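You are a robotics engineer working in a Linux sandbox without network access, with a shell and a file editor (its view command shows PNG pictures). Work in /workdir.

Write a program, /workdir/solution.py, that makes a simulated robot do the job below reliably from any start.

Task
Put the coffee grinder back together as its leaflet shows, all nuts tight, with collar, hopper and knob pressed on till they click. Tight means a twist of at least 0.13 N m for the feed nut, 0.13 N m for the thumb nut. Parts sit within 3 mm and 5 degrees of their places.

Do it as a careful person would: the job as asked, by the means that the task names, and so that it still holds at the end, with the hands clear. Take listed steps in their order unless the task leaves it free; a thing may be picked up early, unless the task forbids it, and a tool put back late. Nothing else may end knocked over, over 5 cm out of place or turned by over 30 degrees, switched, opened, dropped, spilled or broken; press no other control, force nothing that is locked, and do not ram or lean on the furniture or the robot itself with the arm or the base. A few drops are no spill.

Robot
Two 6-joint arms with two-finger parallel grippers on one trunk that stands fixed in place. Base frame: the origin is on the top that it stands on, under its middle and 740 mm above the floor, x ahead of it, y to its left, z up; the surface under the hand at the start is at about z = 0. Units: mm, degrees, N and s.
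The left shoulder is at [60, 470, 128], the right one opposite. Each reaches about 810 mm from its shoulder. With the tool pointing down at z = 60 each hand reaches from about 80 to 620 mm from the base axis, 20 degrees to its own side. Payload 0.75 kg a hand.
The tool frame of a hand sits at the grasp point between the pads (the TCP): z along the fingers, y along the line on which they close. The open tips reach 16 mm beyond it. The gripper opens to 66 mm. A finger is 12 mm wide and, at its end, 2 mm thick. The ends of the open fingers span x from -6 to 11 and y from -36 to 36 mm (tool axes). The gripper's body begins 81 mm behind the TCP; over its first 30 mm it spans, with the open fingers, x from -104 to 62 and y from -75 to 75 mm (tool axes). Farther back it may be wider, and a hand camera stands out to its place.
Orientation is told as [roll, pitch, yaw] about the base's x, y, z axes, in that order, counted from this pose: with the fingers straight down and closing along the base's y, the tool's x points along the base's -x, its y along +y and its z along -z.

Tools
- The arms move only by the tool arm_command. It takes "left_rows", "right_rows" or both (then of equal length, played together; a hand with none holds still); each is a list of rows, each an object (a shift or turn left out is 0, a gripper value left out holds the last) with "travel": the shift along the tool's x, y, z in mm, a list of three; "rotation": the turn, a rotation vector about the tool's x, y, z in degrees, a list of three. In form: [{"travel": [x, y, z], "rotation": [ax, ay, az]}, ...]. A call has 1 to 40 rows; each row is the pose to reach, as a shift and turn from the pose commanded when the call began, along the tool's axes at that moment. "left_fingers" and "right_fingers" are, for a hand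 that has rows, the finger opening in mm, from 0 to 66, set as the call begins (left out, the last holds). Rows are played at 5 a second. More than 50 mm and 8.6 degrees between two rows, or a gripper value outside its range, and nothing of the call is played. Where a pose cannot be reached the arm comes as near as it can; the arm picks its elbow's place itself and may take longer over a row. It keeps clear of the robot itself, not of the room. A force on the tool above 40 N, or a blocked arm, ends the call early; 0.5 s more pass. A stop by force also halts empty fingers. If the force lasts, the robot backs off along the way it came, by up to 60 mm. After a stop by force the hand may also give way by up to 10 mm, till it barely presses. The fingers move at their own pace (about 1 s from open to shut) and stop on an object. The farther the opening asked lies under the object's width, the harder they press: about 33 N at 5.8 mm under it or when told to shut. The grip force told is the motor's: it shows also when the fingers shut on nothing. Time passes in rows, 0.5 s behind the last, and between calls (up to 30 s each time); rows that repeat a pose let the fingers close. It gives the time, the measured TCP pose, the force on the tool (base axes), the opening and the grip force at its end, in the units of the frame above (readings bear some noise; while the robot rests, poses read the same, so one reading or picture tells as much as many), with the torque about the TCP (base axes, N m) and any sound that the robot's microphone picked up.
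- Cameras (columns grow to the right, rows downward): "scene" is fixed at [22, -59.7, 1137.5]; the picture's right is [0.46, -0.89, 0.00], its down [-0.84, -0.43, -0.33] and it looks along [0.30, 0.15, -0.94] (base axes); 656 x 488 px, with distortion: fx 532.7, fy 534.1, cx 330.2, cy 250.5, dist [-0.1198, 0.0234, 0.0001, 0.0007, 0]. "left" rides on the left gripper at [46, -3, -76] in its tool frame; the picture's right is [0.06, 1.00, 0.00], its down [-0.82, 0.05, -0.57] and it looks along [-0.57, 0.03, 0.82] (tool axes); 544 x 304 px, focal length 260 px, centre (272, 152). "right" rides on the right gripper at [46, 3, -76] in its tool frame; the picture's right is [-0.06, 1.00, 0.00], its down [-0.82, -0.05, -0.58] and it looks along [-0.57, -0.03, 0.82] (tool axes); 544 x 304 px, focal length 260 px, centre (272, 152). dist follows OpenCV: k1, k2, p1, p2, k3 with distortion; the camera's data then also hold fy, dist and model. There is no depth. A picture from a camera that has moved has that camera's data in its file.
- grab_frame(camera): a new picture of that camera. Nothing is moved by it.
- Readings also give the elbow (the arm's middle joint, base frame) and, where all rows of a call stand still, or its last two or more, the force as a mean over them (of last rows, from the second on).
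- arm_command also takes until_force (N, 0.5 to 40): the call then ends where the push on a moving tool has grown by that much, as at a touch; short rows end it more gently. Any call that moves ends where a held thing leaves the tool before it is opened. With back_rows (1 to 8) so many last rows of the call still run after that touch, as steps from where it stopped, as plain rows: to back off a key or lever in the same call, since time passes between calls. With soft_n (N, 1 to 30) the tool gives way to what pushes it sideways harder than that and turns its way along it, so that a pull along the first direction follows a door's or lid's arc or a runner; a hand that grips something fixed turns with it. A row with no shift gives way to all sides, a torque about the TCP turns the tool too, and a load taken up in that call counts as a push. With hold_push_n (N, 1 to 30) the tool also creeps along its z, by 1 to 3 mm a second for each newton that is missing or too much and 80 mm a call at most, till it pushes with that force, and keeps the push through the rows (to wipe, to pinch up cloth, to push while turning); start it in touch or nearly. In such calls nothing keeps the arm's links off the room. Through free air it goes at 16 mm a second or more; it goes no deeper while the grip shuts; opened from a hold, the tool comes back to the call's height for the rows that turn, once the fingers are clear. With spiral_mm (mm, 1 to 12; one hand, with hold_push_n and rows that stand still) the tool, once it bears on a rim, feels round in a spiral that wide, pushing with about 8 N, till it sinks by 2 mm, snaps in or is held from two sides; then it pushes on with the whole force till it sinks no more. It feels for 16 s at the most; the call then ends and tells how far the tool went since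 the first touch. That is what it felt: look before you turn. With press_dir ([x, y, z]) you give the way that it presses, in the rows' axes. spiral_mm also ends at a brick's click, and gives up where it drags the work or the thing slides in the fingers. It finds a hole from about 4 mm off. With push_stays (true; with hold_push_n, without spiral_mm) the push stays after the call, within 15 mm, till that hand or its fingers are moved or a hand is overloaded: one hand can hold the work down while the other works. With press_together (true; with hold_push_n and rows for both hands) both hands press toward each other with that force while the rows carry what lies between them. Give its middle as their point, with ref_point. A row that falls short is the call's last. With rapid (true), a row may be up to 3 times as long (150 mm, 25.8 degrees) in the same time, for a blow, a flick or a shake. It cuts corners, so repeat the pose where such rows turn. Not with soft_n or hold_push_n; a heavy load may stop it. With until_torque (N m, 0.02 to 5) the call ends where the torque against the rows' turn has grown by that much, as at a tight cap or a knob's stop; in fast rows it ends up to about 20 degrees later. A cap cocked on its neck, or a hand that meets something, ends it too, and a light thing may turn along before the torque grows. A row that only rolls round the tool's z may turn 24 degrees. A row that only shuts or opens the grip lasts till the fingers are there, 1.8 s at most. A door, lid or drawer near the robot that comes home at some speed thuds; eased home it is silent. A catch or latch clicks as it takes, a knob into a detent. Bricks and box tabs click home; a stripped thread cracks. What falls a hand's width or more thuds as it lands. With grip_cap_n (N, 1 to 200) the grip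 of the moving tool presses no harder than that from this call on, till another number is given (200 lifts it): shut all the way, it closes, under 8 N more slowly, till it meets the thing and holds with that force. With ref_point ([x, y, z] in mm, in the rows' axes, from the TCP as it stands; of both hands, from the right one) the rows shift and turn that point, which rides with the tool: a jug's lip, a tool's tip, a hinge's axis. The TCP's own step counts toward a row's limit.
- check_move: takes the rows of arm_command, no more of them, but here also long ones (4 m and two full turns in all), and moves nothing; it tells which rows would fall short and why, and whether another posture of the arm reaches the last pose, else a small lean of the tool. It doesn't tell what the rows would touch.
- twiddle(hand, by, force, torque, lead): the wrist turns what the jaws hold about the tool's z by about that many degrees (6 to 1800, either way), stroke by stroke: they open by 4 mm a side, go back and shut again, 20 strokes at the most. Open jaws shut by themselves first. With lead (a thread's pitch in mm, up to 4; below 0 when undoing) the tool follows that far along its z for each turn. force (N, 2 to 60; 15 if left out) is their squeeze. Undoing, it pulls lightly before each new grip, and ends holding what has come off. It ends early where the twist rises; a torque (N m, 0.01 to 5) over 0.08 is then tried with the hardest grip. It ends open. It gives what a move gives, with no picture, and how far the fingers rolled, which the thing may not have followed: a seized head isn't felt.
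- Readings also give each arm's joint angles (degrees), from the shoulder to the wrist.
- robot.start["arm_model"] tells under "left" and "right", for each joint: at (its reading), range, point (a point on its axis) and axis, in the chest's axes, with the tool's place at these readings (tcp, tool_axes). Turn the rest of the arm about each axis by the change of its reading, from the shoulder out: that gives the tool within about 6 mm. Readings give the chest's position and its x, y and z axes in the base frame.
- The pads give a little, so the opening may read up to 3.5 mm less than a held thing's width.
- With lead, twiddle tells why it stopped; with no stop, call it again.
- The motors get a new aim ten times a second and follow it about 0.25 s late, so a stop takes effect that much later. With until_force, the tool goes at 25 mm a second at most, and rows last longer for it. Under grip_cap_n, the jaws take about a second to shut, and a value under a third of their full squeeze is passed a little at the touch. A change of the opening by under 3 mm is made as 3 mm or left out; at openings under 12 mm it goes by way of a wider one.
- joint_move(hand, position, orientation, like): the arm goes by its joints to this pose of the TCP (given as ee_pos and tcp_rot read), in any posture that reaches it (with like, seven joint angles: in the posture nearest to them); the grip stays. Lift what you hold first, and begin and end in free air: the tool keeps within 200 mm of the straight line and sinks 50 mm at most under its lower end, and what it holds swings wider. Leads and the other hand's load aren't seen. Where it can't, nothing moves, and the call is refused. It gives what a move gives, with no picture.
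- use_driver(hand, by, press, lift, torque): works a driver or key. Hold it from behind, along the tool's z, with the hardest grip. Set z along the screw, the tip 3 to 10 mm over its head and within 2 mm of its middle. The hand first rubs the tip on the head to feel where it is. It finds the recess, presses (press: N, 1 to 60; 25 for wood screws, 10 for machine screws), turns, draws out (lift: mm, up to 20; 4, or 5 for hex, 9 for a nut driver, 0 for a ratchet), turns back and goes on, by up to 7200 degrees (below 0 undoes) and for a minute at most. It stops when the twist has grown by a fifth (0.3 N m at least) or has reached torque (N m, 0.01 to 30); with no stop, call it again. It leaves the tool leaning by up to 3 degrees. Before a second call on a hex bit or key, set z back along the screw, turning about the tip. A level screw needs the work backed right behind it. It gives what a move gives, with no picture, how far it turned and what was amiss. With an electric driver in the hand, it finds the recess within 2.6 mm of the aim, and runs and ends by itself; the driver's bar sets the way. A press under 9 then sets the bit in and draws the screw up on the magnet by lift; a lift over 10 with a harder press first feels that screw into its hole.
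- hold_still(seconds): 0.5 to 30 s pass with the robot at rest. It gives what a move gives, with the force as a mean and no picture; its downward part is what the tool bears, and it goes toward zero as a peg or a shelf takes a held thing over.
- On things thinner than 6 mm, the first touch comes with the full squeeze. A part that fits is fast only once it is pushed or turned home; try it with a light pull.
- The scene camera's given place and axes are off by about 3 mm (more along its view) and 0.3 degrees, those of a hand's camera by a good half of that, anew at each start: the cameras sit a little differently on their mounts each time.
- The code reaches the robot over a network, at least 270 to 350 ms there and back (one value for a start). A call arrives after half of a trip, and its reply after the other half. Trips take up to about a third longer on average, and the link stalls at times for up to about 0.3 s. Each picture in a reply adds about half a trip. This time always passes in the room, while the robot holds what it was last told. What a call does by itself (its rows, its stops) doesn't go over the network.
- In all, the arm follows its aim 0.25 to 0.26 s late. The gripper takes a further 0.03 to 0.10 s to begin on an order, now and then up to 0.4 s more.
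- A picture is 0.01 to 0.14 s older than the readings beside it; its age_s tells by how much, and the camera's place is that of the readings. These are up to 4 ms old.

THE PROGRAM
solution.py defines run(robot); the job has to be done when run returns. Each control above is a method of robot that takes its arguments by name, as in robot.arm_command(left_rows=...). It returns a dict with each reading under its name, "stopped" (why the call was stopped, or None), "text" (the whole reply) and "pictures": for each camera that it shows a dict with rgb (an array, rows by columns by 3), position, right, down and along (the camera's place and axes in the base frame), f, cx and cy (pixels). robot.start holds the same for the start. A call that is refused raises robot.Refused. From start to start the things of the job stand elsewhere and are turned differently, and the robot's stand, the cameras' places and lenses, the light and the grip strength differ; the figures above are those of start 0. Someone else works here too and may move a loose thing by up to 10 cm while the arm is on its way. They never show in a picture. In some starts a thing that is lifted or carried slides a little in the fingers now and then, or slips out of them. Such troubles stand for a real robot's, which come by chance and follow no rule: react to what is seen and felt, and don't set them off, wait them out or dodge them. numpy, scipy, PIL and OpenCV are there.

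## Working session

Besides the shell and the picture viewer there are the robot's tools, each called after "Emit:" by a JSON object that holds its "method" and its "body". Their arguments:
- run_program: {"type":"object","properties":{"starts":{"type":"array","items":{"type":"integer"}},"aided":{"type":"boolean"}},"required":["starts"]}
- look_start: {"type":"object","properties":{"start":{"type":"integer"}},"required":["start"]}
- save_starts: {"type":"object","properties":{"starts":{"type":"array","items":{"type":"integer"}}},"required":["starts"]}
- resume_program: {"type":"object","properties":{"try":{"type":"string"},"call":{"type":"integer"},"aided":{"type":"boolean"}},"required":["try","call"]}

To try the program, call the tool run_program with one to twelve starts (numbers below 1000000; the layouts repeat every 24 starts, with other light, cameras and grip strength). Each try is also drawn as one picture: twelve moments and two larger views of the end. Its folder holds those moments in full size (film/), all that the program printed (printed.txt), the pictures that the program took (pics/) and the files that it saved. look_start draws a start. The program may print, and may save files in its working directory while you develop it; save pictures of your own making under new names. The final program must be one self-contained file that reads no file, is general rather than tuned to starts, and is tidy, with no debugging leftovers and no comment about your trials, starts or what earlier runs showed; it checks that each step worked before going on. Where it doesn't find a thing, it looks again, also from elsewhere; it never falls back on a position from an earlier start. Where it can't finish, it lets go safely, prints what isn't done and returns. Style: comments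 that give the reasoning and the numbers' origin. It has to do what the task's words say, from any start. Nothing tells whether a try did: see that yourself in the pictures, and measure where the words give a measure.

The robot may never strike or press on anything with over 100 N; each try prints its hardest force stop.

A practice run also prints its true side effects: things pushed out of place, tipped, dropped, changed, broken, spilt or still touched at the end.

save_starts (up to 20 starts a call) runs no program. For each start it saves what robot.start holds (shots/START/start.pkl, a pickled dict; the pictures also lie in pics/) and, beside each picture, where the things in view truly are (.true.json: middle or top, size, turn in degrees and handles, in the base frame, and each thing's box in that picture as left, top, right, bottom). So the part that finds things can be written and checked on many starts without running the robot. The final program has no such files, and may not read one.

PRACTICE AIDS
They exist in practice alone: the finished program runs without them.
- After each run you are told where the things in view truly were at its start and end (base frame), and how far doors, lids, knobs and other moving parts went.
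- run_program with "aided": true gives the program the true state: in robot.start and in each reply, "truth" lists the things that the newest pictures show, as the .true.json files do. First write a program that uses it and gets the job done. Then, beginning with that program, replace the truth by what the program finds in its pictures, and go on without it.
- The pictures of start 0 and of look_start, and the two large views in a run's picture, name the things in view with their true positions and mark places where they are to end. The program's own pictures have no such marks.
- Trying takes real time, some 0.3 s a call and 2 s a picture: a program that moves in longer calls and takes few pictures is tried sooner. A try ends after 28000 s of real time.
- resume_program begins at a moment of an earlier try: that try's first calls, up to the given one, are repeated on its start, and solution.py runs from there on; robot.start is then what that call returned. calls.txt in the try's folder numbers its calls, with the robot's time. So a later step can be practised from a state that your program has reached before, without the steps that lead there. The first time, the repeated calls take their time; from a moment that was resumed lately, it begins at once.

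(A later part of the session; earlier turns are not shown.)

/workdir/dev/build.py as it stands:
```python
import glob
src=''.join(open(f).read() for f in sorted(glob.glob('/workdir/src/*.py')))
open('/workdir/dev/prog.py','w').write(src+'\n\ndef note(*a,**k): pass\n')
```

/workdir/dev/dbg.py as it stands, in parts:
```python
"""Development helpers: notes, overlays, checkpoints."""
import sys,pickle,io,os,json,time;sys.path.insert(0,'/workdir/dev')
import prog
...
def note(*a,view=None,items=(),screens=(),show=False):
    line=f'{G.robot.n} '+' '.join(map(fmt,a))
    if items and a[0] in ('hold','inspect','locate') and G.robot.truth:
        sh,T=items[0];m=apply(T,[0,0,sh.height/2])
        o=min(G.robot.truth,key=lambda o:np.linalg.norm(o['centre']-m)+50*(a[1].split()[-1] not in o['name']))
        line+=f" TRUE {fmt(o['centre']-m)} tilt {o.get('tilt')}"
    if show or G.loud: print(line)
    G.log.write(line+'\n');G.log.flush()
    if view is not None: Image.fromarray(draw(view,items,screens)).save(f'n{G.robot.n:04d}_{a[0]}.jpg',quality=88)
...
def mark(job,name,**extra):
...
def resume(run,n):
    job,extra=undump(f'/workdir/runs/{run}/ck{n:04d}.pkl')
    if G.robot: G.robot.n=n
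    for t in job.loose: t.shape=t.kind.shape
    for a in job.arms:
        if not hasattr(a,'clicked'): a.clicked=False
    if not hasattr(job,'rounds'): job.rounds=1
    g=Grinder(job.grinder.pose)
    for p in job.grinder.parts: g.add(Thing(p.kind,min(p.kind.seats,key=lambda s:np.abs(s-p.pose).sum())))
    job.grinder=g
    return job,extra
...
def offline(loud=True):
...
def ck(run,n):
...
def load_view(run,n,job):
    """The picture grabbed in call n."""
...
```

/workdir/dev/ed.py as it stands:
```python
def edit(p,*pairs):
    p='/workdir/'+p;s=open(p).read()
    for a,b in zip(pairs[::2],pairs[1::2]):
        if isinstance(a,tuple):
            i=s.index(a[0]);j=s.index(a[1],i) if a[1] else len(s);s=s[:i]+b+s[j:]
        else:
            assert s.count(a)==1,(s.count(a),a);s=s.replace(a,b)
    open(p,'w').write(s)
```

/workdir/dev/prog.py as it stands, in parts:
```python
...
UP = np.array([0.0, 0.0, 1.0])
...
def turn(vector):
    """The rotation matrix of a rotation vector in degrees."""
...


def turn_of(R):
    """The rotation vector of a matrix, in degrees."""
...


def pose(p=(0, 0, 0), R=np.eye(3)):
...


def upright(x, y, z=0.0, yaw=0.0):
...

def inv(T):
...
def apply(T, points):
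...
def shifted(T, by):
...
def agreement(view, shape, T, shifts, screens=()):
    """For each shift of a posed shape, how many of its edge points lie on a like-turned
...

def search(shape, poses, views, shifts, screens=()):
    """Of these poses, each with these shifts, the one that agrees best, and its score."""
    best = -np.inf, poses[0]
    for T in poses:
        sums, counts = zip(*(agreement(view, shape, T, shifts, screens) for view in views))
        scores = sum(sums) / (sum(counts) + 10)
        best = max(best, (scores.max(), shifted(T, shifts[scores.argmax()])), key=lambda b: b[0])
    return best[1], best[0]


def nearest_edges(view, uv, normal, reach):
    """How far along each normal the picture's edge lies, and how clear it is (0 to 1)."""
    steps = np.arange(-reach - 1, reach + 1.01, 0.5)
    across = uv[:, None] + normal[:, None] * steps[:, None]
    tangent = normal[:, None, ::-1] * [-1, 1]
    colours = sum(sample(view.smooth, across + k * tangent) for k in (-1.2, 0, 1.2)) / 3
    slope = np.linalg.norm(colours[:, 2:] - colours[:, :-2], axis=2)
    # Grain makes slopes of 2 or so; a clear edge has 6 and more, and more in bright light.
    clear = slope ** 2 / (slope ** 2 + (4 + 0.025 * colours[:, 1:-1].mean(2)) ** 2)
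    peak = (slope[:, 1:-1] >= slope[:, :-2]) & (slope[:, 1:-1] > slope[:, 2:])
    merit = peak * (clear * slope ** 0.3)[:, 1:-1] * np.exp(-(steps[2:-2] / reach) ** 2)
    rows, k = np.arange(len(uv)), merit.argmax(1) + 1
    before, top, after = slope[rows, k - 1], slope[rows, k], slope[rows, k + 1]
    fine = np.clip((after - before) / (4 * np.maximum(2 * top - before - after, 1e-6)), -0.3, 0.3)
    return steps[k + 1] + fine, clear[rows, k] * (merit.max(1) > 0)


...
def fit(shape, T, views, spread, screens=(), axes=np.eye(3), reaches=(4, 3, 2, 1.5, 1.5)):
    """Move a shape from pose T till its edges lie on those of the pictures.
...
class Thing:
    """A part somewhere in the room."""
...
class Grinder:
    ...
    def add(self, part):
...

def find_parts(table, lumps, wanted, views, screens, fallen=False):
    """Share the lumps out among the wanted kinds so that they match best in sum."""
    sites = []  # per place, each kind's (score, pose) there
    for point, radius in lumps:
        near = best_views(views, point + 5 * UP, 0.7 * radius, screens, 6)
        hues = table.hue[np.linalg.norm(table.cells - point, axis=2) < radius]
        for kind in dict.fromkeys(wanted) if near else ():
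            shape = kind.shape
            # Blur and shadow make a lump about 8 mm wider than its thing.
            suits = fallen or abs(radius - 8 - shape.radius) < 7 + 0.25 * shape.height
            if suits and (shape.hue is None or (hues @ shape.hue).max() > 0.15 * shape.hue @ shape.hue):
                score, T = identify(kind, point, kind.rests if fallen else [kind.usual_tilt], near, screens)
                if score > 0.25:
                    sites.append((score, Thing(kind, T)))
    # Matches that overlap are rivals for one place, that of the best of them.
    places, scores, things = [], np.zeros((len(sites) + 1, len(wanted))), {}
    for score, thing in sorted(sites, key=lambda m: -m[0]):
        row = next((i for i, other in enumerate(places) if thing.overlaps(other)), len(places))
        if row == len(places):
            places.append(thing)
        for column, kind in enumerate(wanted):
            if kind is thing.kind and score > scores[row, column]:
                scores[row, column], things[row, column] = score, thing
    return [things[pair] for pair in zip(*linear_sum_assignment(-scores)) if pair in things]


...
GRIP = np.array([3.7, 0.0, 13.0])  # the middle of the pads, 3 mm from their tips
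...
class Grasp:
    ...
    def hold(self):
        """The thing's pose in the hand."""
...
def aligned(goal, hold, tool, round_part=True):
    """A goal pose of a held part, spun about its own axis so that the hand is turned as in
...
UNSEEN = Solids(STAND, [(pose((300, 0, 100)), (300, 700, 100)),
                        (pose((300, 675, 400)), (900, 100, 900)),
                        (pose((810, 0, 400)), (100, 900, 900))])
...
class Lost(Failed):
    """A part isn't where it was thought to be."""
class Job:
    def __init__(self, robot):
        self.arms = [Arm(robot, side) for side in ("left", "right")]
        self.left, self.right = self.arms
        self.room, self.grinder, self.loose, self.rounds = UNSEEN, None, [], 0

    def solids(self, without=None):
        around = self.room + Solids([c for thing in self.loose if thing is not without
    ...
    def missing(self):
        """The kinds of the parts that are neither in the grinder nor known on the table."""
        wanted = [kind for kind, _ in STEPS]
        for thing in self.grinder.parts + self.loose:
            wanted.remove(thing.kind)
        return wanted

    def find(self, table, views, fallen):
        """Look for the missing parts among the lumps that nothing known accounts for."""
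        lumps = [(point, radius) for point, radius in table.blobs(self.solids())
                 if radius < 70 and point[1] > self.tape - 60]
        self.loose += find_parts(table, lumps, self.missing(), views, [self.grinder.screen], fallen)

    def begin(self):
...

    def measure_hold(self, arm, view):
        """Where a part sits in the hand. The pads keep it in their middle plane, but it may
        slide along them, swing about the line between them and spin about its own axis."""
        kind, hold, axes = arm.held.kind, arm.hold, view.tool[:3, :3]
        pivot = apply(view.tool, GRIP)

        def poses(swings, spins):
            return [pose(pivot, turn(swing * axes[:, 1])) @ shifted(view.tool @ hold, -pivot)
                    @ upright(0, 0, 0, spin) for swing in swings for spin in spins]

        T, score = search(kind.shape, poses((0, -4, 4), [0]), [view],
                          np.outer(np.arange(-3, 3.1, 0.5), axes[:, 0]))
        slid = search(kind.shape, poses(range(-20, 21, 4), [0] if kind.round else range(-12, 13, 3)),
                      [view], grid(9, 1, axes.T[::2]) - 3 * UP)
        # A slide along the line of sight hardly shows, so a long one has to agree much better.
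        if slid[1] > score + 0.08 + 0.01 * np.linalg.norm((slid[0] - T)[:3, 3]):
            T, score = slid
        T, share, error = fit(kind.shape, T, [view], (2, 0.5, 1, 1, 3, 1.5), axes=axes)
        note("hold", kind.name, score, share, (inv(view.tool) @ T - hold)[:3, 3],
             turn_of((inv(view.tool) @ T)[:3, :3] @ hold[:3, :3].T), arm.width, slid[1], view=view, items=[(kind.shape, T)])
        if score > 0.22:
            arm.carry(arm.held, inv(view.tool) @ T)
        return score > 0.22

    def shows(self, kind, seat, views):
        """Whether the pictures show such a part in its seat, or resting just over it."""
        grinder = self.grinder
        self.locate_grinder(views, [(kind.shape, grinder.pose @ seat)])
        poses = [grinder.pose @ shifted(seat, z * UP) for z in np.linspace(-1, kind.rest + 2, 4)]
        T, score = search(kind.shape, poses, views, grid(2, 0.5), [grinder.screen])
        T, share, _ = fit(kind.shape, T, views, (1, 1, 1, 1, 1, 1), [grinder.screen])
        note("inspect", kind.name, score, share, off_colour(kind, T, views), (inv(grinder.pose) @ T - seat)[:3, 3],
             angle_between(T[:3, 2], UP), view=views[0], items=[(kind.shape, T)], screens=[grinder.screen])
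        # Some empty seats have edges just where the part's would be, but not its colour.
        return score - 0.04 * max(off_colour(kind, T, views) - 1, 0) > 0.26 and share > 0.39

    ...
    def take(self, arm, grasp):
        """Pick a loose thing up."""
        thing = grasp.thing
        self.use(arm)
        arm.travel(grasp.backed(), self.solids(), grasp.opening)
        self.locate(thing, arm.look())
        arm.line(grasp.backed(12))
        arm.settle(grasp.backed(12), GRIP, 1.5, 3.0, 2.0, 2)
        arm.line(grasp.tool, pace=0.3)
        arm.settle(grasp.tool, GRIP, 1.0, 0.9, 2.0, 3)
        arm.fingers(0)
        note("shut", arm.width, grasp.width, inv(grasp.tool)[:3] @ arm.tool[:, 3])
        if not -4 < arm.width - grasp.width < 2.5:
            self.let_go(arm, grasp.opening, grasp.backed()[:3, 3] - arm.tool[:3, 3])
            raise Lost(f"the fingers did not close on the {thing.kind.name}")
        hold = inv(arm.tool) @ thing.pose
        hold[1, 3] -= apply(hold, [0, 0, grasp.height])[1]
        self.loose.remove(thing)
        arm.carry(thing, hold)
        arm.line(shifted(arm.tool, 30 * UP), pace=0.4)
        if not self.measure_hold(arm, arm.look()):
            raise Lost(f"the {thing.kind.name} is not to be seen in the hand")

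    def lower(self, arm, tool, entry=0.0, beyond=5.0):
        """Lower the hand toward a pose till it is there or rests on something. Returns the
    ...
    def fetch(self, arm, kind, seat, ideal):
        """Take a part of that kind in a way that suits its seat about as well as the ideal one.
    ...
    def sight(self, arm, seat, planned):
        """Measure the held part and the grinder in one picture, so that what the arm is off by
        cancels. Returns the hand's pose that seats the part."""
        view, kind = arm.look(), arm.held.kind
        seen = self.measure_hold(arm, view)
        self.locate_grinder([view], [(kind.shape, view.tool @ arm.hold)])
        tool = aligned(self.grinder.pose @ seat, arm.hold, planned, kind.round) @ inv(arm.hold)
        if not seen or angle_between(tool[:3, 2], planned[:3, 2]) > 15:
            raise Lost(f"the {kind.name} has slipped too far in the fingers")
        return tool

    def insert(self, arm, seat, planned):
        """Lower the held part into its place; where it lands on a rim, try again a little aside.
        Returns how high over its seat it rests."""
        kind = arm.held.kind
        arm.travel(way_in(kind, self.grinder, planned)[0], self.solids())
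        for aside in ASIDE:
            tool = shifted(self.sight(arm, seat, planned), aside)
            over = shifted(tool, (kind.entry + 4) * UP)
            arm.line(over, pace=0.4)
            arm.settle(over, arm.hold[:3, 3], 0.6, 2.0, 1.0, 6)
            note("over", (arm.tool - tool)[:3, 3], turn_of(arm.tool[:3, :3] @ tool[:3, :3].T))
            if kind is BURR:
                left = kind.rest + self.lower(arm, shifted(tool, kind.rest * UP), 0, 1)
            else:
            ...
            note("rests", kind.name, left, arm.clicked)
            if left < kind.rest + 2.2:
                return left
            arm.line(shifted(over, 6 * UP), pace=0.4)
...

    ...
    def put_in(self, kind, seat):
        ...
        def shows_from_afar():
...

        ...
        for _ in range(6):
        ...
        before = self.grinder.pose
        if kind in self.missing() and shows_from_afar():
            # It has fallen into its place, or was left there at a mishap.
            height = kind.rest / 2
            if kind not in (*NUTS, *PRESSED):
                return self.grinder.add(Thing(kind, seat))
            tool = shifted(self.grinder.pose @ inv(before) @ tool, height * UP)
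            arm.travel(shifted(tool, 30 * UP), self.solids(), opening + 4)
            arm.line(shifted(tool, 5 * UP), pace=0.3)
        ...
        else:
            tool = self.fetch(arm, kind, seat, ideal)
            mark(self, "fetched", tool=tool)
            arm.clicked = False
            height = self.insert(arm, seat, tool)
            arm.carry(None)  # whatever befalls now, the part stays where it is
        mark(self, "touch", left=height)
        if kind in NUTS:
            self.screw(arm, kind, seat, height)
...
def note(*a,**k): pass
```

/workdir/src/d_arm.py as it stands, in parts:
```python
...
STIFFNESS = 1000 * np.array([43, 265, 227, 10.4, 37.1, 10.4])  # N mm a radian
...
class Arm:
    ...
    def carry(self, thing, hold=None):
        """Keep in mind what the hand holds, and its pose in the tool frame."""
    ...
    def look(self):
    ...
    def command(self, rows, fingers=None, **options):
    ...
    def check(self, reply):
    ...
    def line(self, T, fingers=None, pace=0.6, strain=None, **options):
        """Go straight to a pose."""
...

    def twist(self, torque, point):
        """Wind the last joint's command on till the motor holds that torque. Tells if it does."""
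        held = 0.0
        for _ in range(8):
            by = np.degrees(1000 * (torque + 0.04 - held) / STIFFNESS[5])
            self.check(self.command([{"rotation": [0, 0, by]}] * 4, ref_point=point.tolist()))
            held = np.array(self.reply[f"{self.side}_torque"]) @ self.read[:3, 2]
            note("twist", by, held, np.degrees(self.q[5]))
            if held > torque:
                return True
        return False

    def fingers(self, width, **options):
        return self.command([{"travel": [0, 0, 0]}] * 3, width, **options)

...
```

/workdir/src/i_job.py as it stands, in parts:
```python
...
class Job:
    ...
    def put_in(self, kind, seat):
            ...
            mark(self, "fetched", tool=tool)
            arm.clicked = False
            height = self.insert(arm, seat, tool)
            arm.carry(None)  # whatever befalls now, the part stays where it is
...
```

```bash
cd /workdir/dev; cat > /tmp/e1.py <<'E'
import sys;sys.path.insert(0,'/workdir/dev')
from ed import edit
edit('src/e_shape.py',
('def search(','def nearest_edges'),
'''def search(shape, poses, views, shifts, screens=(), costs=0.0):
    """Of these poses, each with these shifts, the one that agrees best, and its score less
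    the cost that is given for that pose and shift."""
    best = -np.inf, poses[0]
    for T, cost in zip(poses, np.broadcast_to(costs, (len(poses), len(shifts)))):
        sums, counts = zip(*(agreement(view, shape, T, shifts, screens) for view in views))
        scores = sum(sums) / (sum(counts) + 10) - cost
        best = max(best, (scores.max(), shifted(T, shifts[scores.argmax()])), key=lambda b: b[0])
    return best[1], best[0]


''')
edit('src/d_arm.py',
('    def twist(self','    def fingers('),
'''    def twist(self, torque, point):
        """Wind the last joint's command on till the motor holds that torque. Tells if it does,
        in two readings running: one alone may be off by 0.05 N m."""
        held = [0.0]
        while len(held) < 9 and min(held[-2:]) < torque:
            by = np.degrees(1000 * max(torque + 0.05 - held[-1], 0.03) / STIFFNESS[5])
            self.check(self.command([{"rotation": [0, 0, by]}] * 4, ref_point=point.tolist()))
            held.append(-self.read[:3, 2] @ self.reply[f"{self.side}_torque"])
            note("twist", by, held[-1], np.degrees(self.q[5]))
        return min(held[-2:]) >= torque

''')
edit('src/i_job.py',
('    def measure_hold(','    def shows('),
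'''    def measure_hold(self, arm, view, loose=False):
        """Measure where a part sits in the hand. Tells whether it is to be seen there.

        The pads keep it in their middle plane. Just taken, it still stands on the table and
        can only be a little aside. Once it hangs loose it may slide along the pads, mostly
        down, and swing or spin between them; one camera can't tell a small slide from a shift
        aside, so the first measure holds till another agrees clearly better.
        """
        kind, now, across = arm.held.kind, view.tool @ arm.hold, view.tool[:3, 1]
        axes = np.column_stack([np.cross(across, UP), across, UP])
        if loose:
            pivot = apply(view.tool, GRIP)
            turns = np.array(list(itertools.product(
                range(-21, 22, 3), [0] if kind.round else range(-12, 13, 3))))
            shifts = np.array(list(itertools.product(np.arange(-5, 5.1, 0.5), [0], range(-12, 7))))
            costs = (np.abs(turns) @ [0.004, 0.003])[:, None] + np.abs(shifts) @ [0.03, 0, 0.006]
            T, score = search(kind.shape, [
                pose(pivot, turn(swing * across)) @ shifted(now, -pivot) @ upright(0, 0, 0, spin)
                for swing, spin in turns], [view], shifts @ axes.T, (), costs + 0.08 * (costs > 0))
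            if np.allclose(T, now):
                note("held", kind.name, score, arm.width, view=view, items=[(kind.shape, T)])
                return score > 0.17
        else:
            T, _ = search(kind.shape, [now], [view], np.outer(np.arange(-3, 3.1, 0.5), axes[:, 0]))
        spread = (1, 0.5, 1.5, 1, 3, 1.5) if loose else (1.5, 0.5, 0.5, 0.7, 0.7, 1.5)
        T, share, _ = fit(kind.shape, T, [view], spread, axes=axes)
        score = search(kind.shape, [T], [view], np.zeros((1, 3)))[1]
        note("hold", kind.name, score, share, (inv(view.tool) @ T - arm.hold)[:3, 3],
             turn_of((inv(view.tool) @ T)[:3, :3] @ arm.hold[:3, :3].T), arm.width, "SLID" * loose, view=view, items=[(kind.shape, T)])
        if score > 0.2:
            arm.carry(arm.held, inv(view.tool) @ T)
        return score > 0.2

''',
'''        arm.line(shifted(arm.tool, 30 * UP), pace=0.4)
        if not self.measure_hold(arm, arm.look()):
            raise Lost(f"the {thing.kind.name} is not to be seen in the hand")
''','''        if not self.measure_hold(arm, arm.look()):
            raise Lost(f"the {thing.kind.name} is not to be seen in the hand")
        arm.line(shifted(arm.tool, 30 * UP), pace=0.4)
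''',
'''        self.measure_hold(arm, arm.look())
        tool = aligned(goal''','''        self.measure_hold(arm, arm.look(), loose=True)
        tool = aligned(goal''',
"seen = self.measure_hold(arm, view)","seen = self.measure_hold(arm, view, loose=True)",
'''            if left < kind.rest + 2.2:
''','''            # A plain part that is well into its place falls the rest of the way.
            if left < max(kind.rest + 2.2, 0 if kind.rest else min(kind.entry - 5, 7)):
''',
'''        self.room, self.grinder, self.loose, self.rounds = UNSEEN, None, [], 0
''','''        self.room, self.grinder, self.loose, self.rounds = UNSEEN, None, [], 0
        self.unchecked = []  # the part that has been brought to its seat, till that is seen
''',
"for thing in self.grinder.parts + self.loose:","for thing in self.grinder.parts + self.unchecked + self.loose:",
'''        self.loose += find_parts(table, lumps, self.missing(), views, [self.grinder.screen], fallen)
''','''        self.loose += find_parts(table, lumps, self.missing(), self.loose, views,
                                 [self.grinder.screen], fallen)
''',
'''        if kind in self.missing() and shows_from_afar():
''','''        unchecked, self.unchecked = self.unchecked, []
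        if kind in self.missing() and shows_from_afar():
''',
'''        else:
            tool = self.fetch(arm, kind, seat, ideal)
''','''        elif unchecked:
            raise Lost(f"the {kind.name} has left its place")
        else:
            tool = self.fetch(arm, kind, seat, ideal)
''',
'''        mark(self, "touch", left=height)
''','''        self.unchecked = [Thing(kind, seat)]
        mark(self, "touch", left=height)
''',
'''        self.grinder.add(Thing(kind, seat))
        mark(self, "seated")
''','''        self.grinder.add(self.unchecked.pop())
        mark(self, "seated")
''')
edit('src/g_find.py',
"def find_parts(table, lumps, wanted, views, screens, fallen=False):","def find_parts(table, lumps, wanted, known, views, screens, fallen):",
'''                if score > 0.25:
                    sites.append((score, Thing(kind, T)))
''','''                if score > 0.25 and not any(map(Thing(kind, T).overlaps, known)):
                    sites.append((score, Thing(kind, T)))
''')
edit('dev/dbg.py',"('hold','inspect','locate')","('hold','held','inspect','locate')",
"    if not hasattr(job,'rounds'): job.rounds=1\n","    if not hasattr(job,'rounds'): job.rounds=1\n    if not hasattr(job,'unchecked'): job.unchecked=[]\n")
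E
python /tmp/e1.py; cd ..; python dev/build.py; python dev/names.py dev/prog.py; cd dev; cat > /tmp/t1.py <<'E'
import sys;sys.path.insert(0,'/workdir/dev')
from dbg import *
offline()
for run,n in (('033_start0',148),('033_start0',160),('033_start0',166),('032_start18',154),('029_start2',432),('032_start7',454),('032_start5',228),('032_start18',358)):
    job,e=ck(run,n);arm=[a for a in job.arms if a.held]
    if not arm: continue
    arm=arm[0];v=load_view(run,n,job);t=time.time();print(job.measure_hold(arm,v,True),time.time()-t)
E
python /tmp/t1.py
```

```text
undefined set() {'CELL'}
unused set()
146 held feed nut 0.27 17.40
True 0.03788590431213379
146 hold feed nut 0.30 0.47 [-0.4 0.1 2.8] [-0.1 -0.7 -0.0] 17.20 SLID
True 0.044843196868896484
146 hold feed nut 0.33 0.54 [1.7 0.1 2.8] [-0.3 6.7 0.0] 17.20 SLID
True 0.042772769927978516
152 hold upper burr holder 0.49 0.54 [-0.0 -0.0 7.5] [-0.1 0.0 -6.3] 34.60 SLID
True 1.0768272876739502
430 held die spring 0.38 11.20
True 0.06737256050109863
419 hold knob 0.58 0.73 [2.2 0.2 -0.0] [-0.8 9.7 0.1] 24.80 SLID
True 0.07114458084106445
213 hold hopper 0.42 0.30 [8.3 -0.3 -15.1] [0.2 18.3 -0.4] 58.90 SLID
True 0.08962583541870117
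344 held hopper 0.08 58.90
False 0.12691617012023926
```

```bash
cd /workdir/dev; cat > /tmp/e1.py <<'E'
import sys;sys.path.insert(0,'/workdir/dev')
from ed import edit
edit('src/i_job.py',
'''        self.grinder.add(self.unchecked.pop())
''','''        self.grinder.add(self.unchecked.pop())
        arm.clicked = False
''',
'''            arm.clicked = False
            height = self.insert''','''            height = self.insert''')
E
python /tmp/e1.py; cd ..; python dev/build.py
```

```text
(no output)
```

Emit:
{"method": "run_program", "body": {"starts": [0,1,2,5,7,8,11,18], "aided": true}}

```text
start 0: the program ran to its end; ended at 2023 s after 932 calls; force stops 0; side effects: none; picture: runs/034_start0/film.png
truly, at the start (base frame, mm): grinder motor base middle [315.0, 67.0, 88.0], turned 91.0 degrees; thrust washer middle [423.0, 463.0, 4.0], turned 69.0 degrees; burr carrier middle [177.0, 326.0, 6.0], turned 45.0 degrees; lower burr middle [132.0, 170.0, 4.0], turned 175.0 degrees; die spring middle [276.0, 280.0, 8.0], turned 89.0 degrees; die spring middle [409.0, 538.0, 8.0], turned -146.0 degrees; die spring middle [256.0, 418.0, 8.0], turned -59.0 degrees; upper burr holder middle [382.0, 274.0, 17.0], turned -129.0 degrees; bean guard middle [135.0, 15.0, 11.0], turned 105.0 degrees; hopper lid middle [318.0, -289.0, 15.0], turned -136.0 degrees; grounds spout middle [443.0, 114.0, 21.0], turned -70.0 degrees; cleaning brush middle [406.0, -103.0, 34.0], turned -165.0 degrees; dosing cup middle [465.0, -178.0, 28.0], turned 102.0 degrees; feed nut middle [237.0, 204.0, 13.0], turned -142.0 degrees; thumb nut middle [591.0, -40.0, 10.0], turned 97.0 degrees; thumb nut middle [511.0, 128.0, 10.0], turned -69.0 degrees
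truly, at the end (base frame, mm): grinder motor base middle [315.0, 67.0, 88.0], turned 91.0 degrees; upper burr holder middle [285.0, 60.0, 164.0], turned -151.0 degrees; hopper lid middle [281.0, 67.0, 242.0], turned -145.0 degrees; grounds spout middle [359.0, 67.0, 116.0], turned -78.0 degrees; cleaning brush middle [380.0, 10.0, 48.0], turned -105.0 degrees; dosing cup middle [123.0, 139.0, 28.0], turned 154.0 degrees; thumb nut middle [302.0, 31.0, 179.0], turned -145.0 degrees; thumb nut middle [302.0, 104.0, 179.0], turned -137.0 degrees; thumb nut middle [239.0, 67.0, 179.0], turned -175.0 degrees; grind collar middle [281.0, 67.0, 172.0], turned 160.0 degrees; bean hopper middle [281.0, 67.0, 203.0], turned 148.0 degrees; speed knob middle [378.0, 126.0, 24.0], turned 155.0 degrees; glass carafe middle [245.0, -460.0, 30.0], turned -90.0 degrees; amber grounds glass middle [335.0, -545.0, 28.0], turned -90.0 degrees; filter disc middle [330.0, -460.0, 22.0], turned -90.0 degrees; cork coaster middle [240.0, -550.0, 4.0], turned -90.0 degrees
Stopped: the left arm finds no free way. Not put in: dosing cup

start 1: the program ran to its end; ended at 2239 s after 1024 calls; force stops 0; side effects: none; picture: runs/034_start1/film.png
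truly, at the start (base frame, mm): grinder motor base middle [362.0, 25.0, 88.0], turned -90.0 degrees; thrust washer middle [438.0, 159.0, 4.0], turned -94.0 degrees; burr carrier middle [204.0, 302.0, 6.0], turned 45.0 degrees; lower burr middle [372.0, 432.0, 4.0], turned -110.0 degrees; die spring middle [574.0, 37.0, 8.0], turned -72.0 degrees; die spring middle [434.0, 403.0, 8.0], turned 42.0 degrees; upper burr holder middle [433.0, 307.0, 17.0], turned -119.0 degrees; bean guard middle [524.0, -87.0, 11.0], turned -50.0 degrees; hopper lid middle [193.0, -117.0, 15.0], turned 89.0 degrees; grounds spout middle [280.0, 281.0, 21.0], turned 46.0 degrees; cleaning brush middle [271.0, 134.0, 34.0], turned 80.0 degrees; dosing cup middle [420.0, -190.0, 28.0], turned -76.0 degrees; feed nut middle [319.0, 226.0, 13.0], turned 53.0 degrees; thumb nut middle [265.0, 205.0, 10.0], turned 137.0 degrees; thumb nut middle [197.0, -183.0, 10.0], turned 92.0 degrees; thumb nut middle [155.0, -15.0, 10.0], turned 35.0 degrees
truly, at the end (base frame, mm): grinder motor base middle [314.0, 91.0, 88.0], turned -87.0 degrees; upper burr holder middle [344.0, 86.0, 164.0], turned 152.0 degrees; hopper lid middle [347.0, 93.0, 242.0], turned 114.0 degrees; grounds spout middle [271.0, 89.0, 116.0], turned -82.0 degrees; cleaning brush middle [247.0, 145.0, 48.0], turned 105.0 degrees; dosing cup middle [257.0, 87.0, 42.0], turned 176.0 degrees; thumb nut middle [329.0, 55.0, 179.0], turned 10.0 degrees; thumb nut middle [326.0, 128.0, 179.0], turned 39.0 degrees; grind collar middle [348.0, 93.0, 172.0], turned 25.0 degrees; bean hopper middle [348.0, 93.0, 203.0], turned 6.0 degrees; speed knob middle [253.0, 30.0, 24.0], turned -169.0 degrees; glass carafe middle [245.0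, -460.0, 30.0], turned -90.0 degrees; amber grounds glass middle [335.0, -545.0, 28.0], turned -90.0 degrees; cork coaster middle [240.0, -550.0, 4.0], turned -90.0 degrees; filter disc middle [330.0, -460.0, 22.0], turned -90.0 degrees; carafe collar middle [255.0, -375.0, 8.0], turned -90.0 degrees
The grinder is put together.

start 2: the program ran to its end; ended at 2400 s after 1092 calls; force stops 0; side effects: none; picture: runs/034_start2/film.png
truly, at the start (base frame, mm): grinder motor base middle [398.0, 106.0, 88.0], turned -93.0 degrees; thrust washer middle [403.0, 243.0, 4.0], turned -124.0 degrees; burr carrier middle [188.0, 269.0, 6.0], turned -1.0 degrees; lower burr middle [271.0, 375.0, 4.0], turned 85.0 degrees; die spring middle [446.0, 234.0, 8.0], turned 122.0 degrees; upper burr holder middle [391.0, 409.0, 17.0], turned 146.0 degrees; bean guard middle [100.0, -27.0, 11.0], turned 110.0 degrees; hopper lid middle [475.0, -80.0, 15.0], turned -172.0 degrees; grounds spout middle [383.0, -38.0, 21.0], turned -168.0 degrees; cleaning brush middle [545.0, -67.0, 34.0], turned -94.0 degrees; dosing cup middle [593.0, 79.0, 28.0], turned -114.0 degrees; feed nut middle [272.0, 47.0, 13.0], turned -90.0 degrees; thumb nut middle [235.0, -76.0, 10.0], turned -127.0 degrees; thumb nut middle [96.0, -209.0, 10.0], turned -61.0 degrees; thumb nut middle [247.0, 182.0, 10.0], turned 21.0 degrees; grind collar middle [206.0, -3.0, 7.0], turned -46.0 degrees
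truly, at the end (base frame, mm): grinder motor base middle [383.0, 177.0, 88.0], turned -86.0 degrees; upper burr holder middle [414.0, 172.0, 164.0], turned 154.0 degrees; hopper lid middle [418.0, 179.0, 242.0], turned -110.0 degrees; grounds spout middle [340.0, 174.0, 116.0], turned -145.0 degrees; cleaning brush middle [315.0, 230.0, 48.0], turned -89.0 degrees; dosing cup middle [329.0, 173.0, 42.0], turned -130.0 degrees; thumb nut middle [394.0, 214.0, 179.0], turned 29.0 degrees; thumb nut middle [399.0, 142.0, 179.0], turned 51.0 degrees; grind collar middle [417.0, 179.0, 172.0], turned 28.0 degrees; bean hopper middle [417.0, 179.0, 203.0], turned -55.0 degrees; speed knob middle [323.0, 115.0, 24.0], turned -179.0 degrees; glass carafe middle [245.0, -460.0, 30.0], turned -90.0 degrees; amber grounds glass middle [335.0, -545.0, 28.0], turned -90.0 degrees; filter disc middle [330.0, -460.0, 22.0], turned -90.0 degrees; cork coaster middle [240.0, -550.0, 4.0], turned -90.0 degrees; carafe collar middle [255.0, -375.0, 8.0], turned -90.0 degrees
183 MISHAP the burr carrier is not where it was
The grinder is put together.

start 5: the program ran to its end; ended at 1997 s after 904 calls; force stops 0; side effects: none; picture: runs/034_start5/film.png
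truly, at the start (base frame, mm): grinder motor base middle [340.0, 116.0, 88.0], turned 18.0 degrees; thrust washer middle [314.0, 375.0, 4.0], turned -159.0 degrees; burr carrier middle [395.0, 370.0, 6.0], turned 51.0 degrees; lower burr middle [89.0, 171.0, 4.0], turned 99.0 degrees; die spring middle [463.0, 476.0, 8.0], turned 57.0 degrees; upper burr holder middle [543.0, 83.0, 17.0], turned -51.0 degrees; bean guard middle [582.0, -66.0, 11.0], turned -122.0 degrees; hopper lid middle [502.0, -264.0, 15.0], turned -121.0 degrees; grounds spout middle [211.0, -29.0, 21.0], turned 160.0 degrees; cleaning brush middle [472.0, 348.0, 34.0], turned 39.0 degrees; dosing cup middle [381.0, -291.0, 28.0], turned 94.0 degrees; feed nut middle [111.0, 232.0, 13.0], turned -128.0 degrees; thumb nut middle [127.0, -79.0, 10.0], turned -65.0 degrees; thumb nut middle [451.0, -47.0, 10.0], turned -39.0 degrees; thumb nut middle [208.0, -92.0, 10.0], turned 130.0 degrees; grind collar middle [160.0, 91.0, 7.0], turned -150.0 degrees
truly, at the end (base frame, mm): grinder motor base middle [341.0, 117.0, 88.0], turned 19.0 degrees; upper burr holder middle [338.0, 149.0, 164.0], turned -102.0 degrees; hopper lid middle [330.0, 150.0, 242.0], turned -82.0 degrees; grounds spout middle [355.0, 76.0, 116.0], turned 78.0 degrees; cleaning brush middle [307.0, 38.0, 48.0], turned 7.0 degrees; dosing cup middle [360.0, 65.0, 42.0], turned -19.0 degrees; thumb nut middle [302.0, 118.0, 179.0], turned -9.0 degrees; thumb nut middle [317.0, 189.0, 179.0], turned -126.0 degrees; grind collar middle [329.0, 150.0, 172.0], turned -82.0 degrees; bean hopper middle [329.0, 150.0, 203.0], turned 92.0 degrees; speed knob middle [416.0, 75.0, 24.0], turned -125.0 degrees; glass carafe middle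 [245.0, -460.0, 30.0], turned -90.0 degrees; amber grounds glass middle [335.0, -545.0, 28.0], turned -90.0 degrees; filter disc middle [330.0, -460.0, 22.0], turned -90.0 degrees; cork coaster middle [240.0, -550.0, 4.0], turned -90.0 degrees; carafe collar middle [255.0, -375.0, 8.0], turned -90.0 degrees
The grinder is put together.

start 7: the program ran to its end; ended at 881 s after 441 calls; force stops 0; side effects: none; picture: runs/034_start7/film.png
truly, at the start (base frame, mm): grinder motor base middle [361.0, 97.0, 88.0], turned 85.0 degrees; thrust washer middle [215.0, 183.0, 4.0], turned -52.0 degrees; burr carrier middle [284.0, 317.0, 6.0], turned -161.0 degrees; lower burr middle [149.0, 102.0, 4.0], turned -19.0 degrees; die spring middle [290.0, -19.0, 8.0], turned -87.0 degrees; die spring middle [489.0, 495.0, 8.0], turned -82.0 degrees; die spring middle [191.0, 419.0, 8.0], turned 29.0 degrees; upper burr holder middle [409.0, 321.0, 17.0], turned -31.0 degrees; bean guard middle [90.0, -120.0, 11.0], turned -58.0 degrees; hopper lid middle [355.0, -100.0, 15.0], turned 22.0 degrees; grounds spout middle [326.0, 515.0, 21.0], turned -158.0 degrees; cleaning brush middle [580.0, -247.0, 34.0], turned -37.0 degrees; dosing cup middle [270.0, -201.0, 28.0], turned 18.0 degrees; feed nut middle [295.0, 392.0, 13.0], turned 143.0 degrees; thumb nut middle [252.0, -58.0, 10.0], turned -85.0 degrees; thumb nut middle [386.0, -27.0, 10.0], turned 138.0 degrees
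truly, at the end (base frame, mm): grinder motor base middle [359.0, 96.0, 88.0], turned 83.0 degrees; upper burr holder middle [330.0, 107.0, 164.0], turned -36.0 degrees; bean guard middle [90.0, -120.0, 11.0], turned -58.0 degrees; hopper lid middle [355.0, -100.0, 15.0], turned 22.0 degrees; grounds spout middle [326.0, 515.0, 21.0], turned -158.0 degrees; cleaning brush middle [580.0, -247.0, 34.0], turned -37.0 degrees; dosing cup middle [270.0, -201.0, 28.0], turned 18.0 degrees; feed nut middle [325.0, 100.0, 158.0], turned 80.0 degrees; thumb nut middle [181.0, 24.0, 10.0], turned -75.0 degrees; thumb nut middle [386.0, -27.0, 10.0], turned 138.0 degrees; thumb nut middle [433.0, -199.0, 10.0], turned -17.0 degrees; grind collar middle [56.0, 155.0, 7.0], turned 113.0 degrees; bean hopper middle [533.0, -113.0, 30.0], turned 100.0 degrees; speed knob middle [513.0, 95.0, 10.0], turned 92.0 degrees; glass carafe middle [245.0, -460.0, 30.0], turned -90.0 degrees; amber grounds glass middle [335.0, -545.0, 28.0], turned -90.0 degrees
Stopped: the thumb nut can't be taken so that it can be put in. Not put in: thumb nut, thumb nut, thumb nut, grind collar, hopper, bean guard, hopper lid, brush, knob, spout, dosing cup

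start 8: the program ran to its end; ended at 1227 s after 591 calls; force stops 0; side effects: none; picture: runs/034_start8/film.png
truly, at the start (base frame, mm): grinder motor base middle [350.0, 143.0, 88.0], turned 103.0 degrees; thrust washer middle [356.0, 544.0, 4.0], turned 64.0 degrees; burr carrier middle [427.0, 298.0, 6.0], turned -132.0 degrees; lower burr middle [233.0, 512.0, 4.0], turned -45.0 degrees; upper burr holder middle [398.0, 422.0, 17.0], turned -74.0 degrees; bean guard middle [368.0, -40.0, 11.0], turned 68.0 degrees; hopper lid middle [269.0, -103.0, 15.0], turned -83.0 degrees; grounds spout middle [458.0, 584.0, 21.0], turned -158.0 degrees; cleaning brush middle [492.0, 130.0, 34.0], turned 34.0 degrees; dosing cup middle [117.0, -2.0, 28.0], turned 16.0 degrees; feed nut middle [192.0, 343.0, 13.0], turned -99.0 degrees; thumb nut middle [278.0, -22.0, 10.0], turned -147.0 degrees; thumb nut middle [582.0, 206.0, 10.0], turned -172.0 degrees; thumb nut middle [168.0, -170.0, 10.0], turned 64.0 degrees; grind collar middle [87.0, 220.0, 7.0], turned -103.0 degrees; bean hopper middle [496.0, -77.0, 30.0], turned 11.0 degrees
truly, at the end (base frame, mm): grinder motor base middle [350.0, 143.0, 88.0], turned 103.0 degrees; upper burr holder middle [323.0, 129.0, 164.0], turned -137.0 degrees; bean guard middle [368.0, -40.0, 11.0], turned 68.0 degrees; hopper lid middle [269.0, -103.0, 15.0], turned -83.0 degrees; grounds spout middle [458.0, 584.0, 21.0], turned -158.0 degrees; cleaning brush middle [492.0, 130.0, 34.0], turned 34.0 degrees; dosing cup middle [117.0, -2.0, 28.0], turned 16.0 degrees; feed nut middle [317.0, 136.0, 158.0], turned -136.0 degrees; thumb nut middle [178.0, 115.0, 10.0], turned -51.0 degrees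; thumb nut middle [582.0, 206.0, 10.0], turned -172.0 degrees; thumb nut middle [168.0, -170.0, 10.0], turned 64.0 degrees; grind collar middle [87.0, 220.0, 7.0], turned -103.0 degrees; bean hopper middle [496.0, -77.0, 30.0], turned 11.0 degrees; amber grounds glass middle [335.0, -445.0, 28.0], turned -90.0 degrees; cork coaster middle [240.0, -450.0, 4.0], turned -90.0 degrees; glass carafe middle [245.0, -360.0, 30.0], turned -90.0 degrees
93 MISHAP the burr carrier is not where it was
404 MISHAP stopped in row 5 (left hand): the held thing left the tool; the commanded pose is now the measured one
Stopped: the thumb nut can't be taken so that it can be put in. Not put in: thumb nut, thumb nut, thumb nut, grind collar, hopper, bean guard, hopper lid, brush, knob, spout, dosing cup

start 11: the program ran to its end; ended at 1804 s after 843 calls; force stops 0; side effects: none; picture: runs/034_start11/film.png
truly, at the start (base frame, mm): grinder motor base middle [356.0, 30.0, 88.0], turned -90.0 degrees; thrust washer middle [110.0, 65.0, 4.0], turned 159.0 degrees; burr carrier middle [328.0, 242.0, 6.0], turned -176.0 degrees; lower burr middle [198.0, 177.0, 4.0], turned -78.0 degrees; die spring middle [355.0, 343.0, 8.0], turned -82.0 degrees; die spring middle [243.0, 262.0, 8.0], turned -177.0 degrees; die spring middle [356.0, 468.0, 8.0], turned 144.0 degrees; upper burr holder middle [47.0, 275.0, 17.0], turned 8.0 degrees; bean guard middle [128.0, -243.0, 11.0], turned -115.0 degrees; hopper lid middle [260.0, -275.0, 15.0], turned -72.0 degrees; grounds spout middle [317.0, 165.0, 21.0], turned -134.0 degrees; cleaning brush middle [402.0, 150.0, 34.0], turned -170.0 degrees; dosing cup middle [206.0, 19.0, 28.0], turned -66.0 degrees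; feed nut middle [78.0, -9.0, 13.0], turned -63.0 degrees; thumb nut middle [209.0, -154.0, 10.0], turned -78.0 degrees; thumb nut middle [351.0, -132.0, 10.0], turned 151.0 degrees
truly, at the end (base frame, mm): grinder motor base middle [344.0, 125.0, 88.0], turned -88.0 degrees; upper burr holder middle [375.0, 119.0, 164.0], turned 152.0 degrees; bean guard middle [128.0, -243.0, 11.0], turned -115.0 degrees; hopper lid middle [260.0, -275.0, 15.0], turned -72.0 degrees; grounds spout middle [439.0, 385.0, 21.0], turned -136.0 degrees; cleaning brush middle [96.0, 157.0, 34.0], turned 57.0 degrees; dosing cup middle [206.0, 19.0, 28.0], turned -66.0 degrees; feed nut middle [378.0, 127.0, 158.0], turned -48.0 degrees; thumb nut middle [359.0, 90.0, 179.0], turned 31.0 degrees; thumb nut middle [420.0, 128.0, 179.0], turned 75.0 degrees; thumb nut middle [177.0, 119.0, 10.0], turned 107.0 degrees; grind collar middle [534.0, -21.0, 7.0], turned 16.0 degrees; bean hopper middle [438.0, -224.0, 30.0], turned 149.0 degrees; speed knob middle [408.0, 263.0, 10.0], turned -160.0 degrees; glass carafe middle [245.0, -510.0, 30.0], turned -90.0 degrees; carafe collar middle [255.0, -425.0, 8.0], turned -90.0 degrees
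616 MISHAP stopped in row 8 (left hand): the held thing left the tool; the commanded pose is now the measured one
Stopped: the thumb nut can't be taken so that it can be put in. Not put in: thumb nut, grind collar, hopper, bean guard, hopper lid, brush, knob, spout, dosing cup

start 18: the program ran to its end; ended at 1363 s after 660 calls; force stops 0; side effects: none; picture: runs/034_start18/film.png
truly, at the start (base frame, mm): grinder motor base middle [377.0, 127.0, 88.0], turned -2.0 degrees; thrust washer middle [257.0, 91.0, 4.0], turned 23.0 degrees; burr carrier middle [277.0, 515.0, 6.0], turned 37.0 degrees; lower burr middle [236.0, 347.0, 4.0], turned -16.0 degrees; die spring middle [399.0, 469.0, 8.0], turned -86.0 degrees; upper burr holder middle [385.0, 363.0, 17.0], turned -141.0 degrees; bean guard middle [522.0, 7.0, 11.0], turned 65.0 degrees; hopper lid middle [396.0, -244.0, 15.0], turned 12.0 degrees; grounds spout middle [166.0, 246.0, 21.0], turned -41.0 degrees; cleaning brush middle [566.0, 107.0, 34.0], turned 79.0 degrees; dosing cup middle [100.0, -79.0, 28.0], turned -38.0 degrees; feed nut middle [484.0, 399.0, 13.0], turned 111.0 degrees; thumb nut middle [203.0, -17.0, 10.0], turned 171.0 degrees; thumb nut middle [459.0, -117.0, 10.0], turned 166.0 degrees; thumb nut middle [257.0, -246.0, 10.0], turned 6.0 degrees; grind collar middle [168.0, 126.0, 7.0], turned 9.0 degrees
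truly, at the end (base frame, mm): grinder motor base middle [381.0, 131.0, 88.0], turned 1.0 degrees; upper burr holder middle [387.0, 162.0, 164.0], turned -119.0 degrees; bean guard middle [522.0, 7.0, 11.0], turned 65.0 degrees; hopper lid middle [396.0, -244.0, 15.0], turned 12.0 degrees; grounds spout middle [166.0, 246.0, 21.0], turned -41.0 degrees; cleaning brush middle [566.0, 107.0, 34.0], turned 79.0 degrees; dosing cup middle [100.0, -79.0, 28.0], turned -38.0 degrees; feed nut middle [380.0, 165.0, 158.0], turned 106.0 degrees; thumb nut middle [417.0, 145.0, 179.0], turned -33.0 degrees; thumb nut middle [380.0, 207.0, 179.0], turned 28.0 degrees; thumb nut middle [157.0, 14.0, 10.0], turned 105.0 degrees; grind collar middle [168.0, 126.0, 7.0], turned 9.0 degrees; bean hopper middle [383.0, -50.0, 30.0], turned 86.0 degrees; speed knob middle [64.0, 267.0, 10.0], turned -109.0 degrees; glass carafe middle [245.0, -410.0, 30.0], turned -90.0 degrees; amber grounds glass middle [335.0, -495.0, 28.0], turned -90.0 degrees
Stopped: the thumb nut can't be taken so that it can be put in. Not put in: thumb nut, grind collar, hopper, bean guard, hopper lid, brush, knob, spout, dosing cup
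```

```bash
cd /workdir/runs; tail -42 034_start7/log.txt | cut -c1-150; echo; tail -32 034_start18/log.txt | cut -c1-150
```

```text
328 stage thumb nut left 19.67 304.93 0 26.80 [167.1 16.5 9.6] 90
330 locate thumb nut 0.47 0.70 [0.7 1.0 -0.0] 1.56 TRUE [1.6 4.4 0.4] tilt 90
336 shut 26.40 26.80 [-0.8 -0.6 0.5]
337 hold thumb nut 0.40 0.70 [-0.4 0.5 -0.0] [0.2 -0.0 -0.1] 26.40  TRUE [1.5 3.9 0.3] tilt 90
340 held thumb nut 0.41 26.20 TRUE [0.9 3.4 0.4] tilt 90
342 lower [-0.2 -1.0 0.4] [0.6 -0.7 3.3]
343 lower [-0.3 -1.1 0.1] [-1.1 4.4 7.9]
346 stage thumb nut left 19.80 284.93 0 26.80 [167.1 16.5 9.6] 90
348 locate thumb nut 0.54 0.76 [0.9 1.2 0.0] 1.49 TRUE [1.4 4.0 0.4] tilt 90
355 shut 26.40 26.80 [-0.4 1.4 0.8]
356 hold thumb nut 0.41 0.68 [-0.6 0.5 0.0] [0.1 -0.0 -0.3] 26.40  TRUE [1.7 3.6 0.4] tilt 90
359 held thumb nut 0.40 26.40 TRUE [1.4 3.4 0.3] tilt 90
362 lower [0.6 0.7 0.0] [0.9 -2.7 2.7]
363 lower [0.6 0.5 0.0] [0.6 -2.5 14.3]
366 stage thumb nut left 19.80 284.93 0 26.80 [167.1 16.5 9.6] 90
368 locate thumb nut 0.53 0.74 [-0.1 0.5 0.0] 1.73 TRUE [1.4 4.0 0.4] tilt 90
372 shut 26.40 26.80 [0.8 0.1 1.8]
373 hold thumb nut 0.40 0.63 [-0.7 0.5 0.0] [0.1 -0.0 -0.2] 26.40  TRUE [2.0 3.6 0.1] tilt 90
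376 held thumb nut 0.41 26.40 TRUE [1.7 3.8 -0.2] tilt 90
379 lower [-0.4 -0.1 0.1] [1.8 -5.2 9.6]
380 lower [-0.4 -0.2 0.1] [2.0 -5.7 15.0]
383 stage thumb nut left 19.81 284.93 0 26.80 [167.1 16.5 9.6] 90
385 locate thumb nut 0.51 0.76 [0.1 1.5 -0.0] 1.44 TRUE [1.3 3.7 0.4] tilt 90
389 shut 26.40 26.80 [0.4 0.3 1.9]
390 hold thumb nut 0.42 0.68 [-0.8 0.5 0.0] [0.1 -0.0 -0.3] 26.40  TRUE [1.4 3.6 0.3] tilt 90
393 held thumb nut 0.42 26.40 TRUE [1.8 3.2 0.2] tilt 90
396 lower [0.3 0.3 0.2] [-0.2 -0.3 8.7]
397 lower [0.3 0.2 0.2] [1.7 -4.5 10.4]
400 stage thumb nut left 19.81 284.93 0 26.80 [167.1 16.5 9.6] 90
402 locate thumb nut 0.50 0.73 [-0.4 1.3 0.0] 1.65 TRUE [1.1 3.5 0.4] tilt 90
409 shut 26.20 26.80 [-0.2 0.2 -0.7]
410 hold thumb nut 0.41 0.67 [-0.8 0.4 -0.0] [0.2 -0.0 -0.4] 26.20  TRUE [1.5 3.2 0.0] tilt 90
413 held thumb nut 0.39 26.20 TRUE [1.5 3.7 -0.3] tilt 90
416 lower [1.0 -0.5 0.6] [0.4 -3.8 4.0]
417 lower [0.9 -0.4 0.3] [-1.1 4.7 9.2]
420 stage thumb nut left 19.80 284.93 0 26.80 [167.1 16.5 9.6] 90
422 locate thumb nut 0.52 0.74 [-0.1 0.4 0.0] 1.45 TRUE [1.2 4.0 0.4] tilt 90
429 shut 26.20 26.80 [-0.1 0.4 -0.8]
430 hold thumb nut 0.38 0.66 [-0.6 0.5 -0.0] [0.1 -0.0 0.0] 26.20  TRUE [1.2 3.6 0.2] tilt 90
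433 held thumb nut 0.38 26.20 TRUE [1.3 3.4 -0.4] tilt 90
436 lower [-0.4 0.3 0.0] [-0.9 -1.7 7.7]
437 lower [-0.4 0.2 0.0] [0.6 -5.7 14.3]

585 lower [-0.4 0.9 0.7] [0.1 1.3 2.6]
586 lower [-0.3 0.5 0.2] [0.2 0.3 9.6]
589 stage thumb nut left 19.81 -75.07 0 26.80 [167.1 16.5 9.6] 90
591 locate thumb nut 0.44 0.66 [-0.6 2.2 -0.0] 0.77 TRUE [3.8 -0.8 0.4] tilt 90
595 shut 26.30 26.80 [1.5 0.3 2.6]
596 hold thumb nut 0.41 0.66 [-1.3 0.6 -0.1] [0.2 -0.0 0.3] 26.30  TRUE [3.8 -0.9 -0.7] tilt 90
599 held thumb nut 0.39 26.30 TRUE [3.5 -1.3 -0.5] tilt 90
601 lower [-0.3 -0.3 0.0] [-0.4 -1.8 3.4]
602 lower [-0.3 -0.4 0.0] [-0.6 4.8 6.2]
605 stage thumb nut left 19.81 -75.07 0 26.80 [167.1 16.5 9.6] 90
607 locate thumb nut 0.47 0.69 [0.2 1.1 -0.1] 1.01 TRUE [4.0 -0.9 0.5] tilt 90
612 shut 26.30 26.80 [1.9 0.5 2.9]
613 hold thumb nut 0.41 0.68 [-0.8 0.7 -0.1] [0.3 0.0 0.4] 26.30  TRUE [3.9 -1.3 -0.7] tilt 90
616 held thumb nut 0.38 26.30 TRUE [3.1 -0.3 -0.1] tilt 90
618 lower [0.1 0.1 2.4] [1.2 -2.5 4.1]
619 lower [0.2 0.4 -0.1] [0.2 -1.6 11.8]
620 lower [0.2 0.3 -0.1] [2.8 -8.3 12.3]
623 stage thumb nut left 19.81 -75.07 0 26.80 [167.1 16.5 9.6] 90
625 locate thumb nut 0.43 0.66 [-0.5 1.3 -0.1] 0.94 TRUE [3.3 -0.9 0.5] tilt 90
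632 shut 26.30 26.80 [1.8 0.3 2.4]
633 hold thumb nut 0.42 0.62 [-1.1 0.7 -0.1] [0.2 0.0 0.0] 26.30  TRUE [3.1 -1.2 -0.8] tilt 89
636 held thumb nut 0.39 26.30 TRUE [3.5 -1.1 -0.5] tilt 89
638 lower [-1.3 1.5 1.2] [1.0 -1.6 3.9]
639 lower [-1.4 1.8 -0.0] [0.0 -4.4 14.5]
642 stage thumb nut left 19.81 -75.07 0 26.80 [167.1 16.5 9.6] 90
644 locate thumb nut 0.45 0.66 [0.1 0.6 -0.1] 1.04 TRUE [3.3 -0.7 0.5] tilt 90
648 shut 26.30 26.80 [0.6 -0.7 0.8]
649 hold thumb nut 0.37 0.65 [-1.0 0.7 -0.1] [0.1 -0.0 -0.8] 26.30  TRUE [3.3 -1.0 0.2] tilt 90
652 hold thumb nut 0.38 0.59 [-0.7 0.0 3.1] [-0.1 0.0 0.3] 26.30 SLID TRUE [3.2 0.1 0.1] tilt 90
654 lower [0.9 -0.5 2.8] [0.2 -1.9 3.8]
655 lower [0.1 0.6 -0.8] [1.8 -1.3 9.1]
656 lower [-0.0 0.5 -0.8] [1.2 -0.5 7.8]
```

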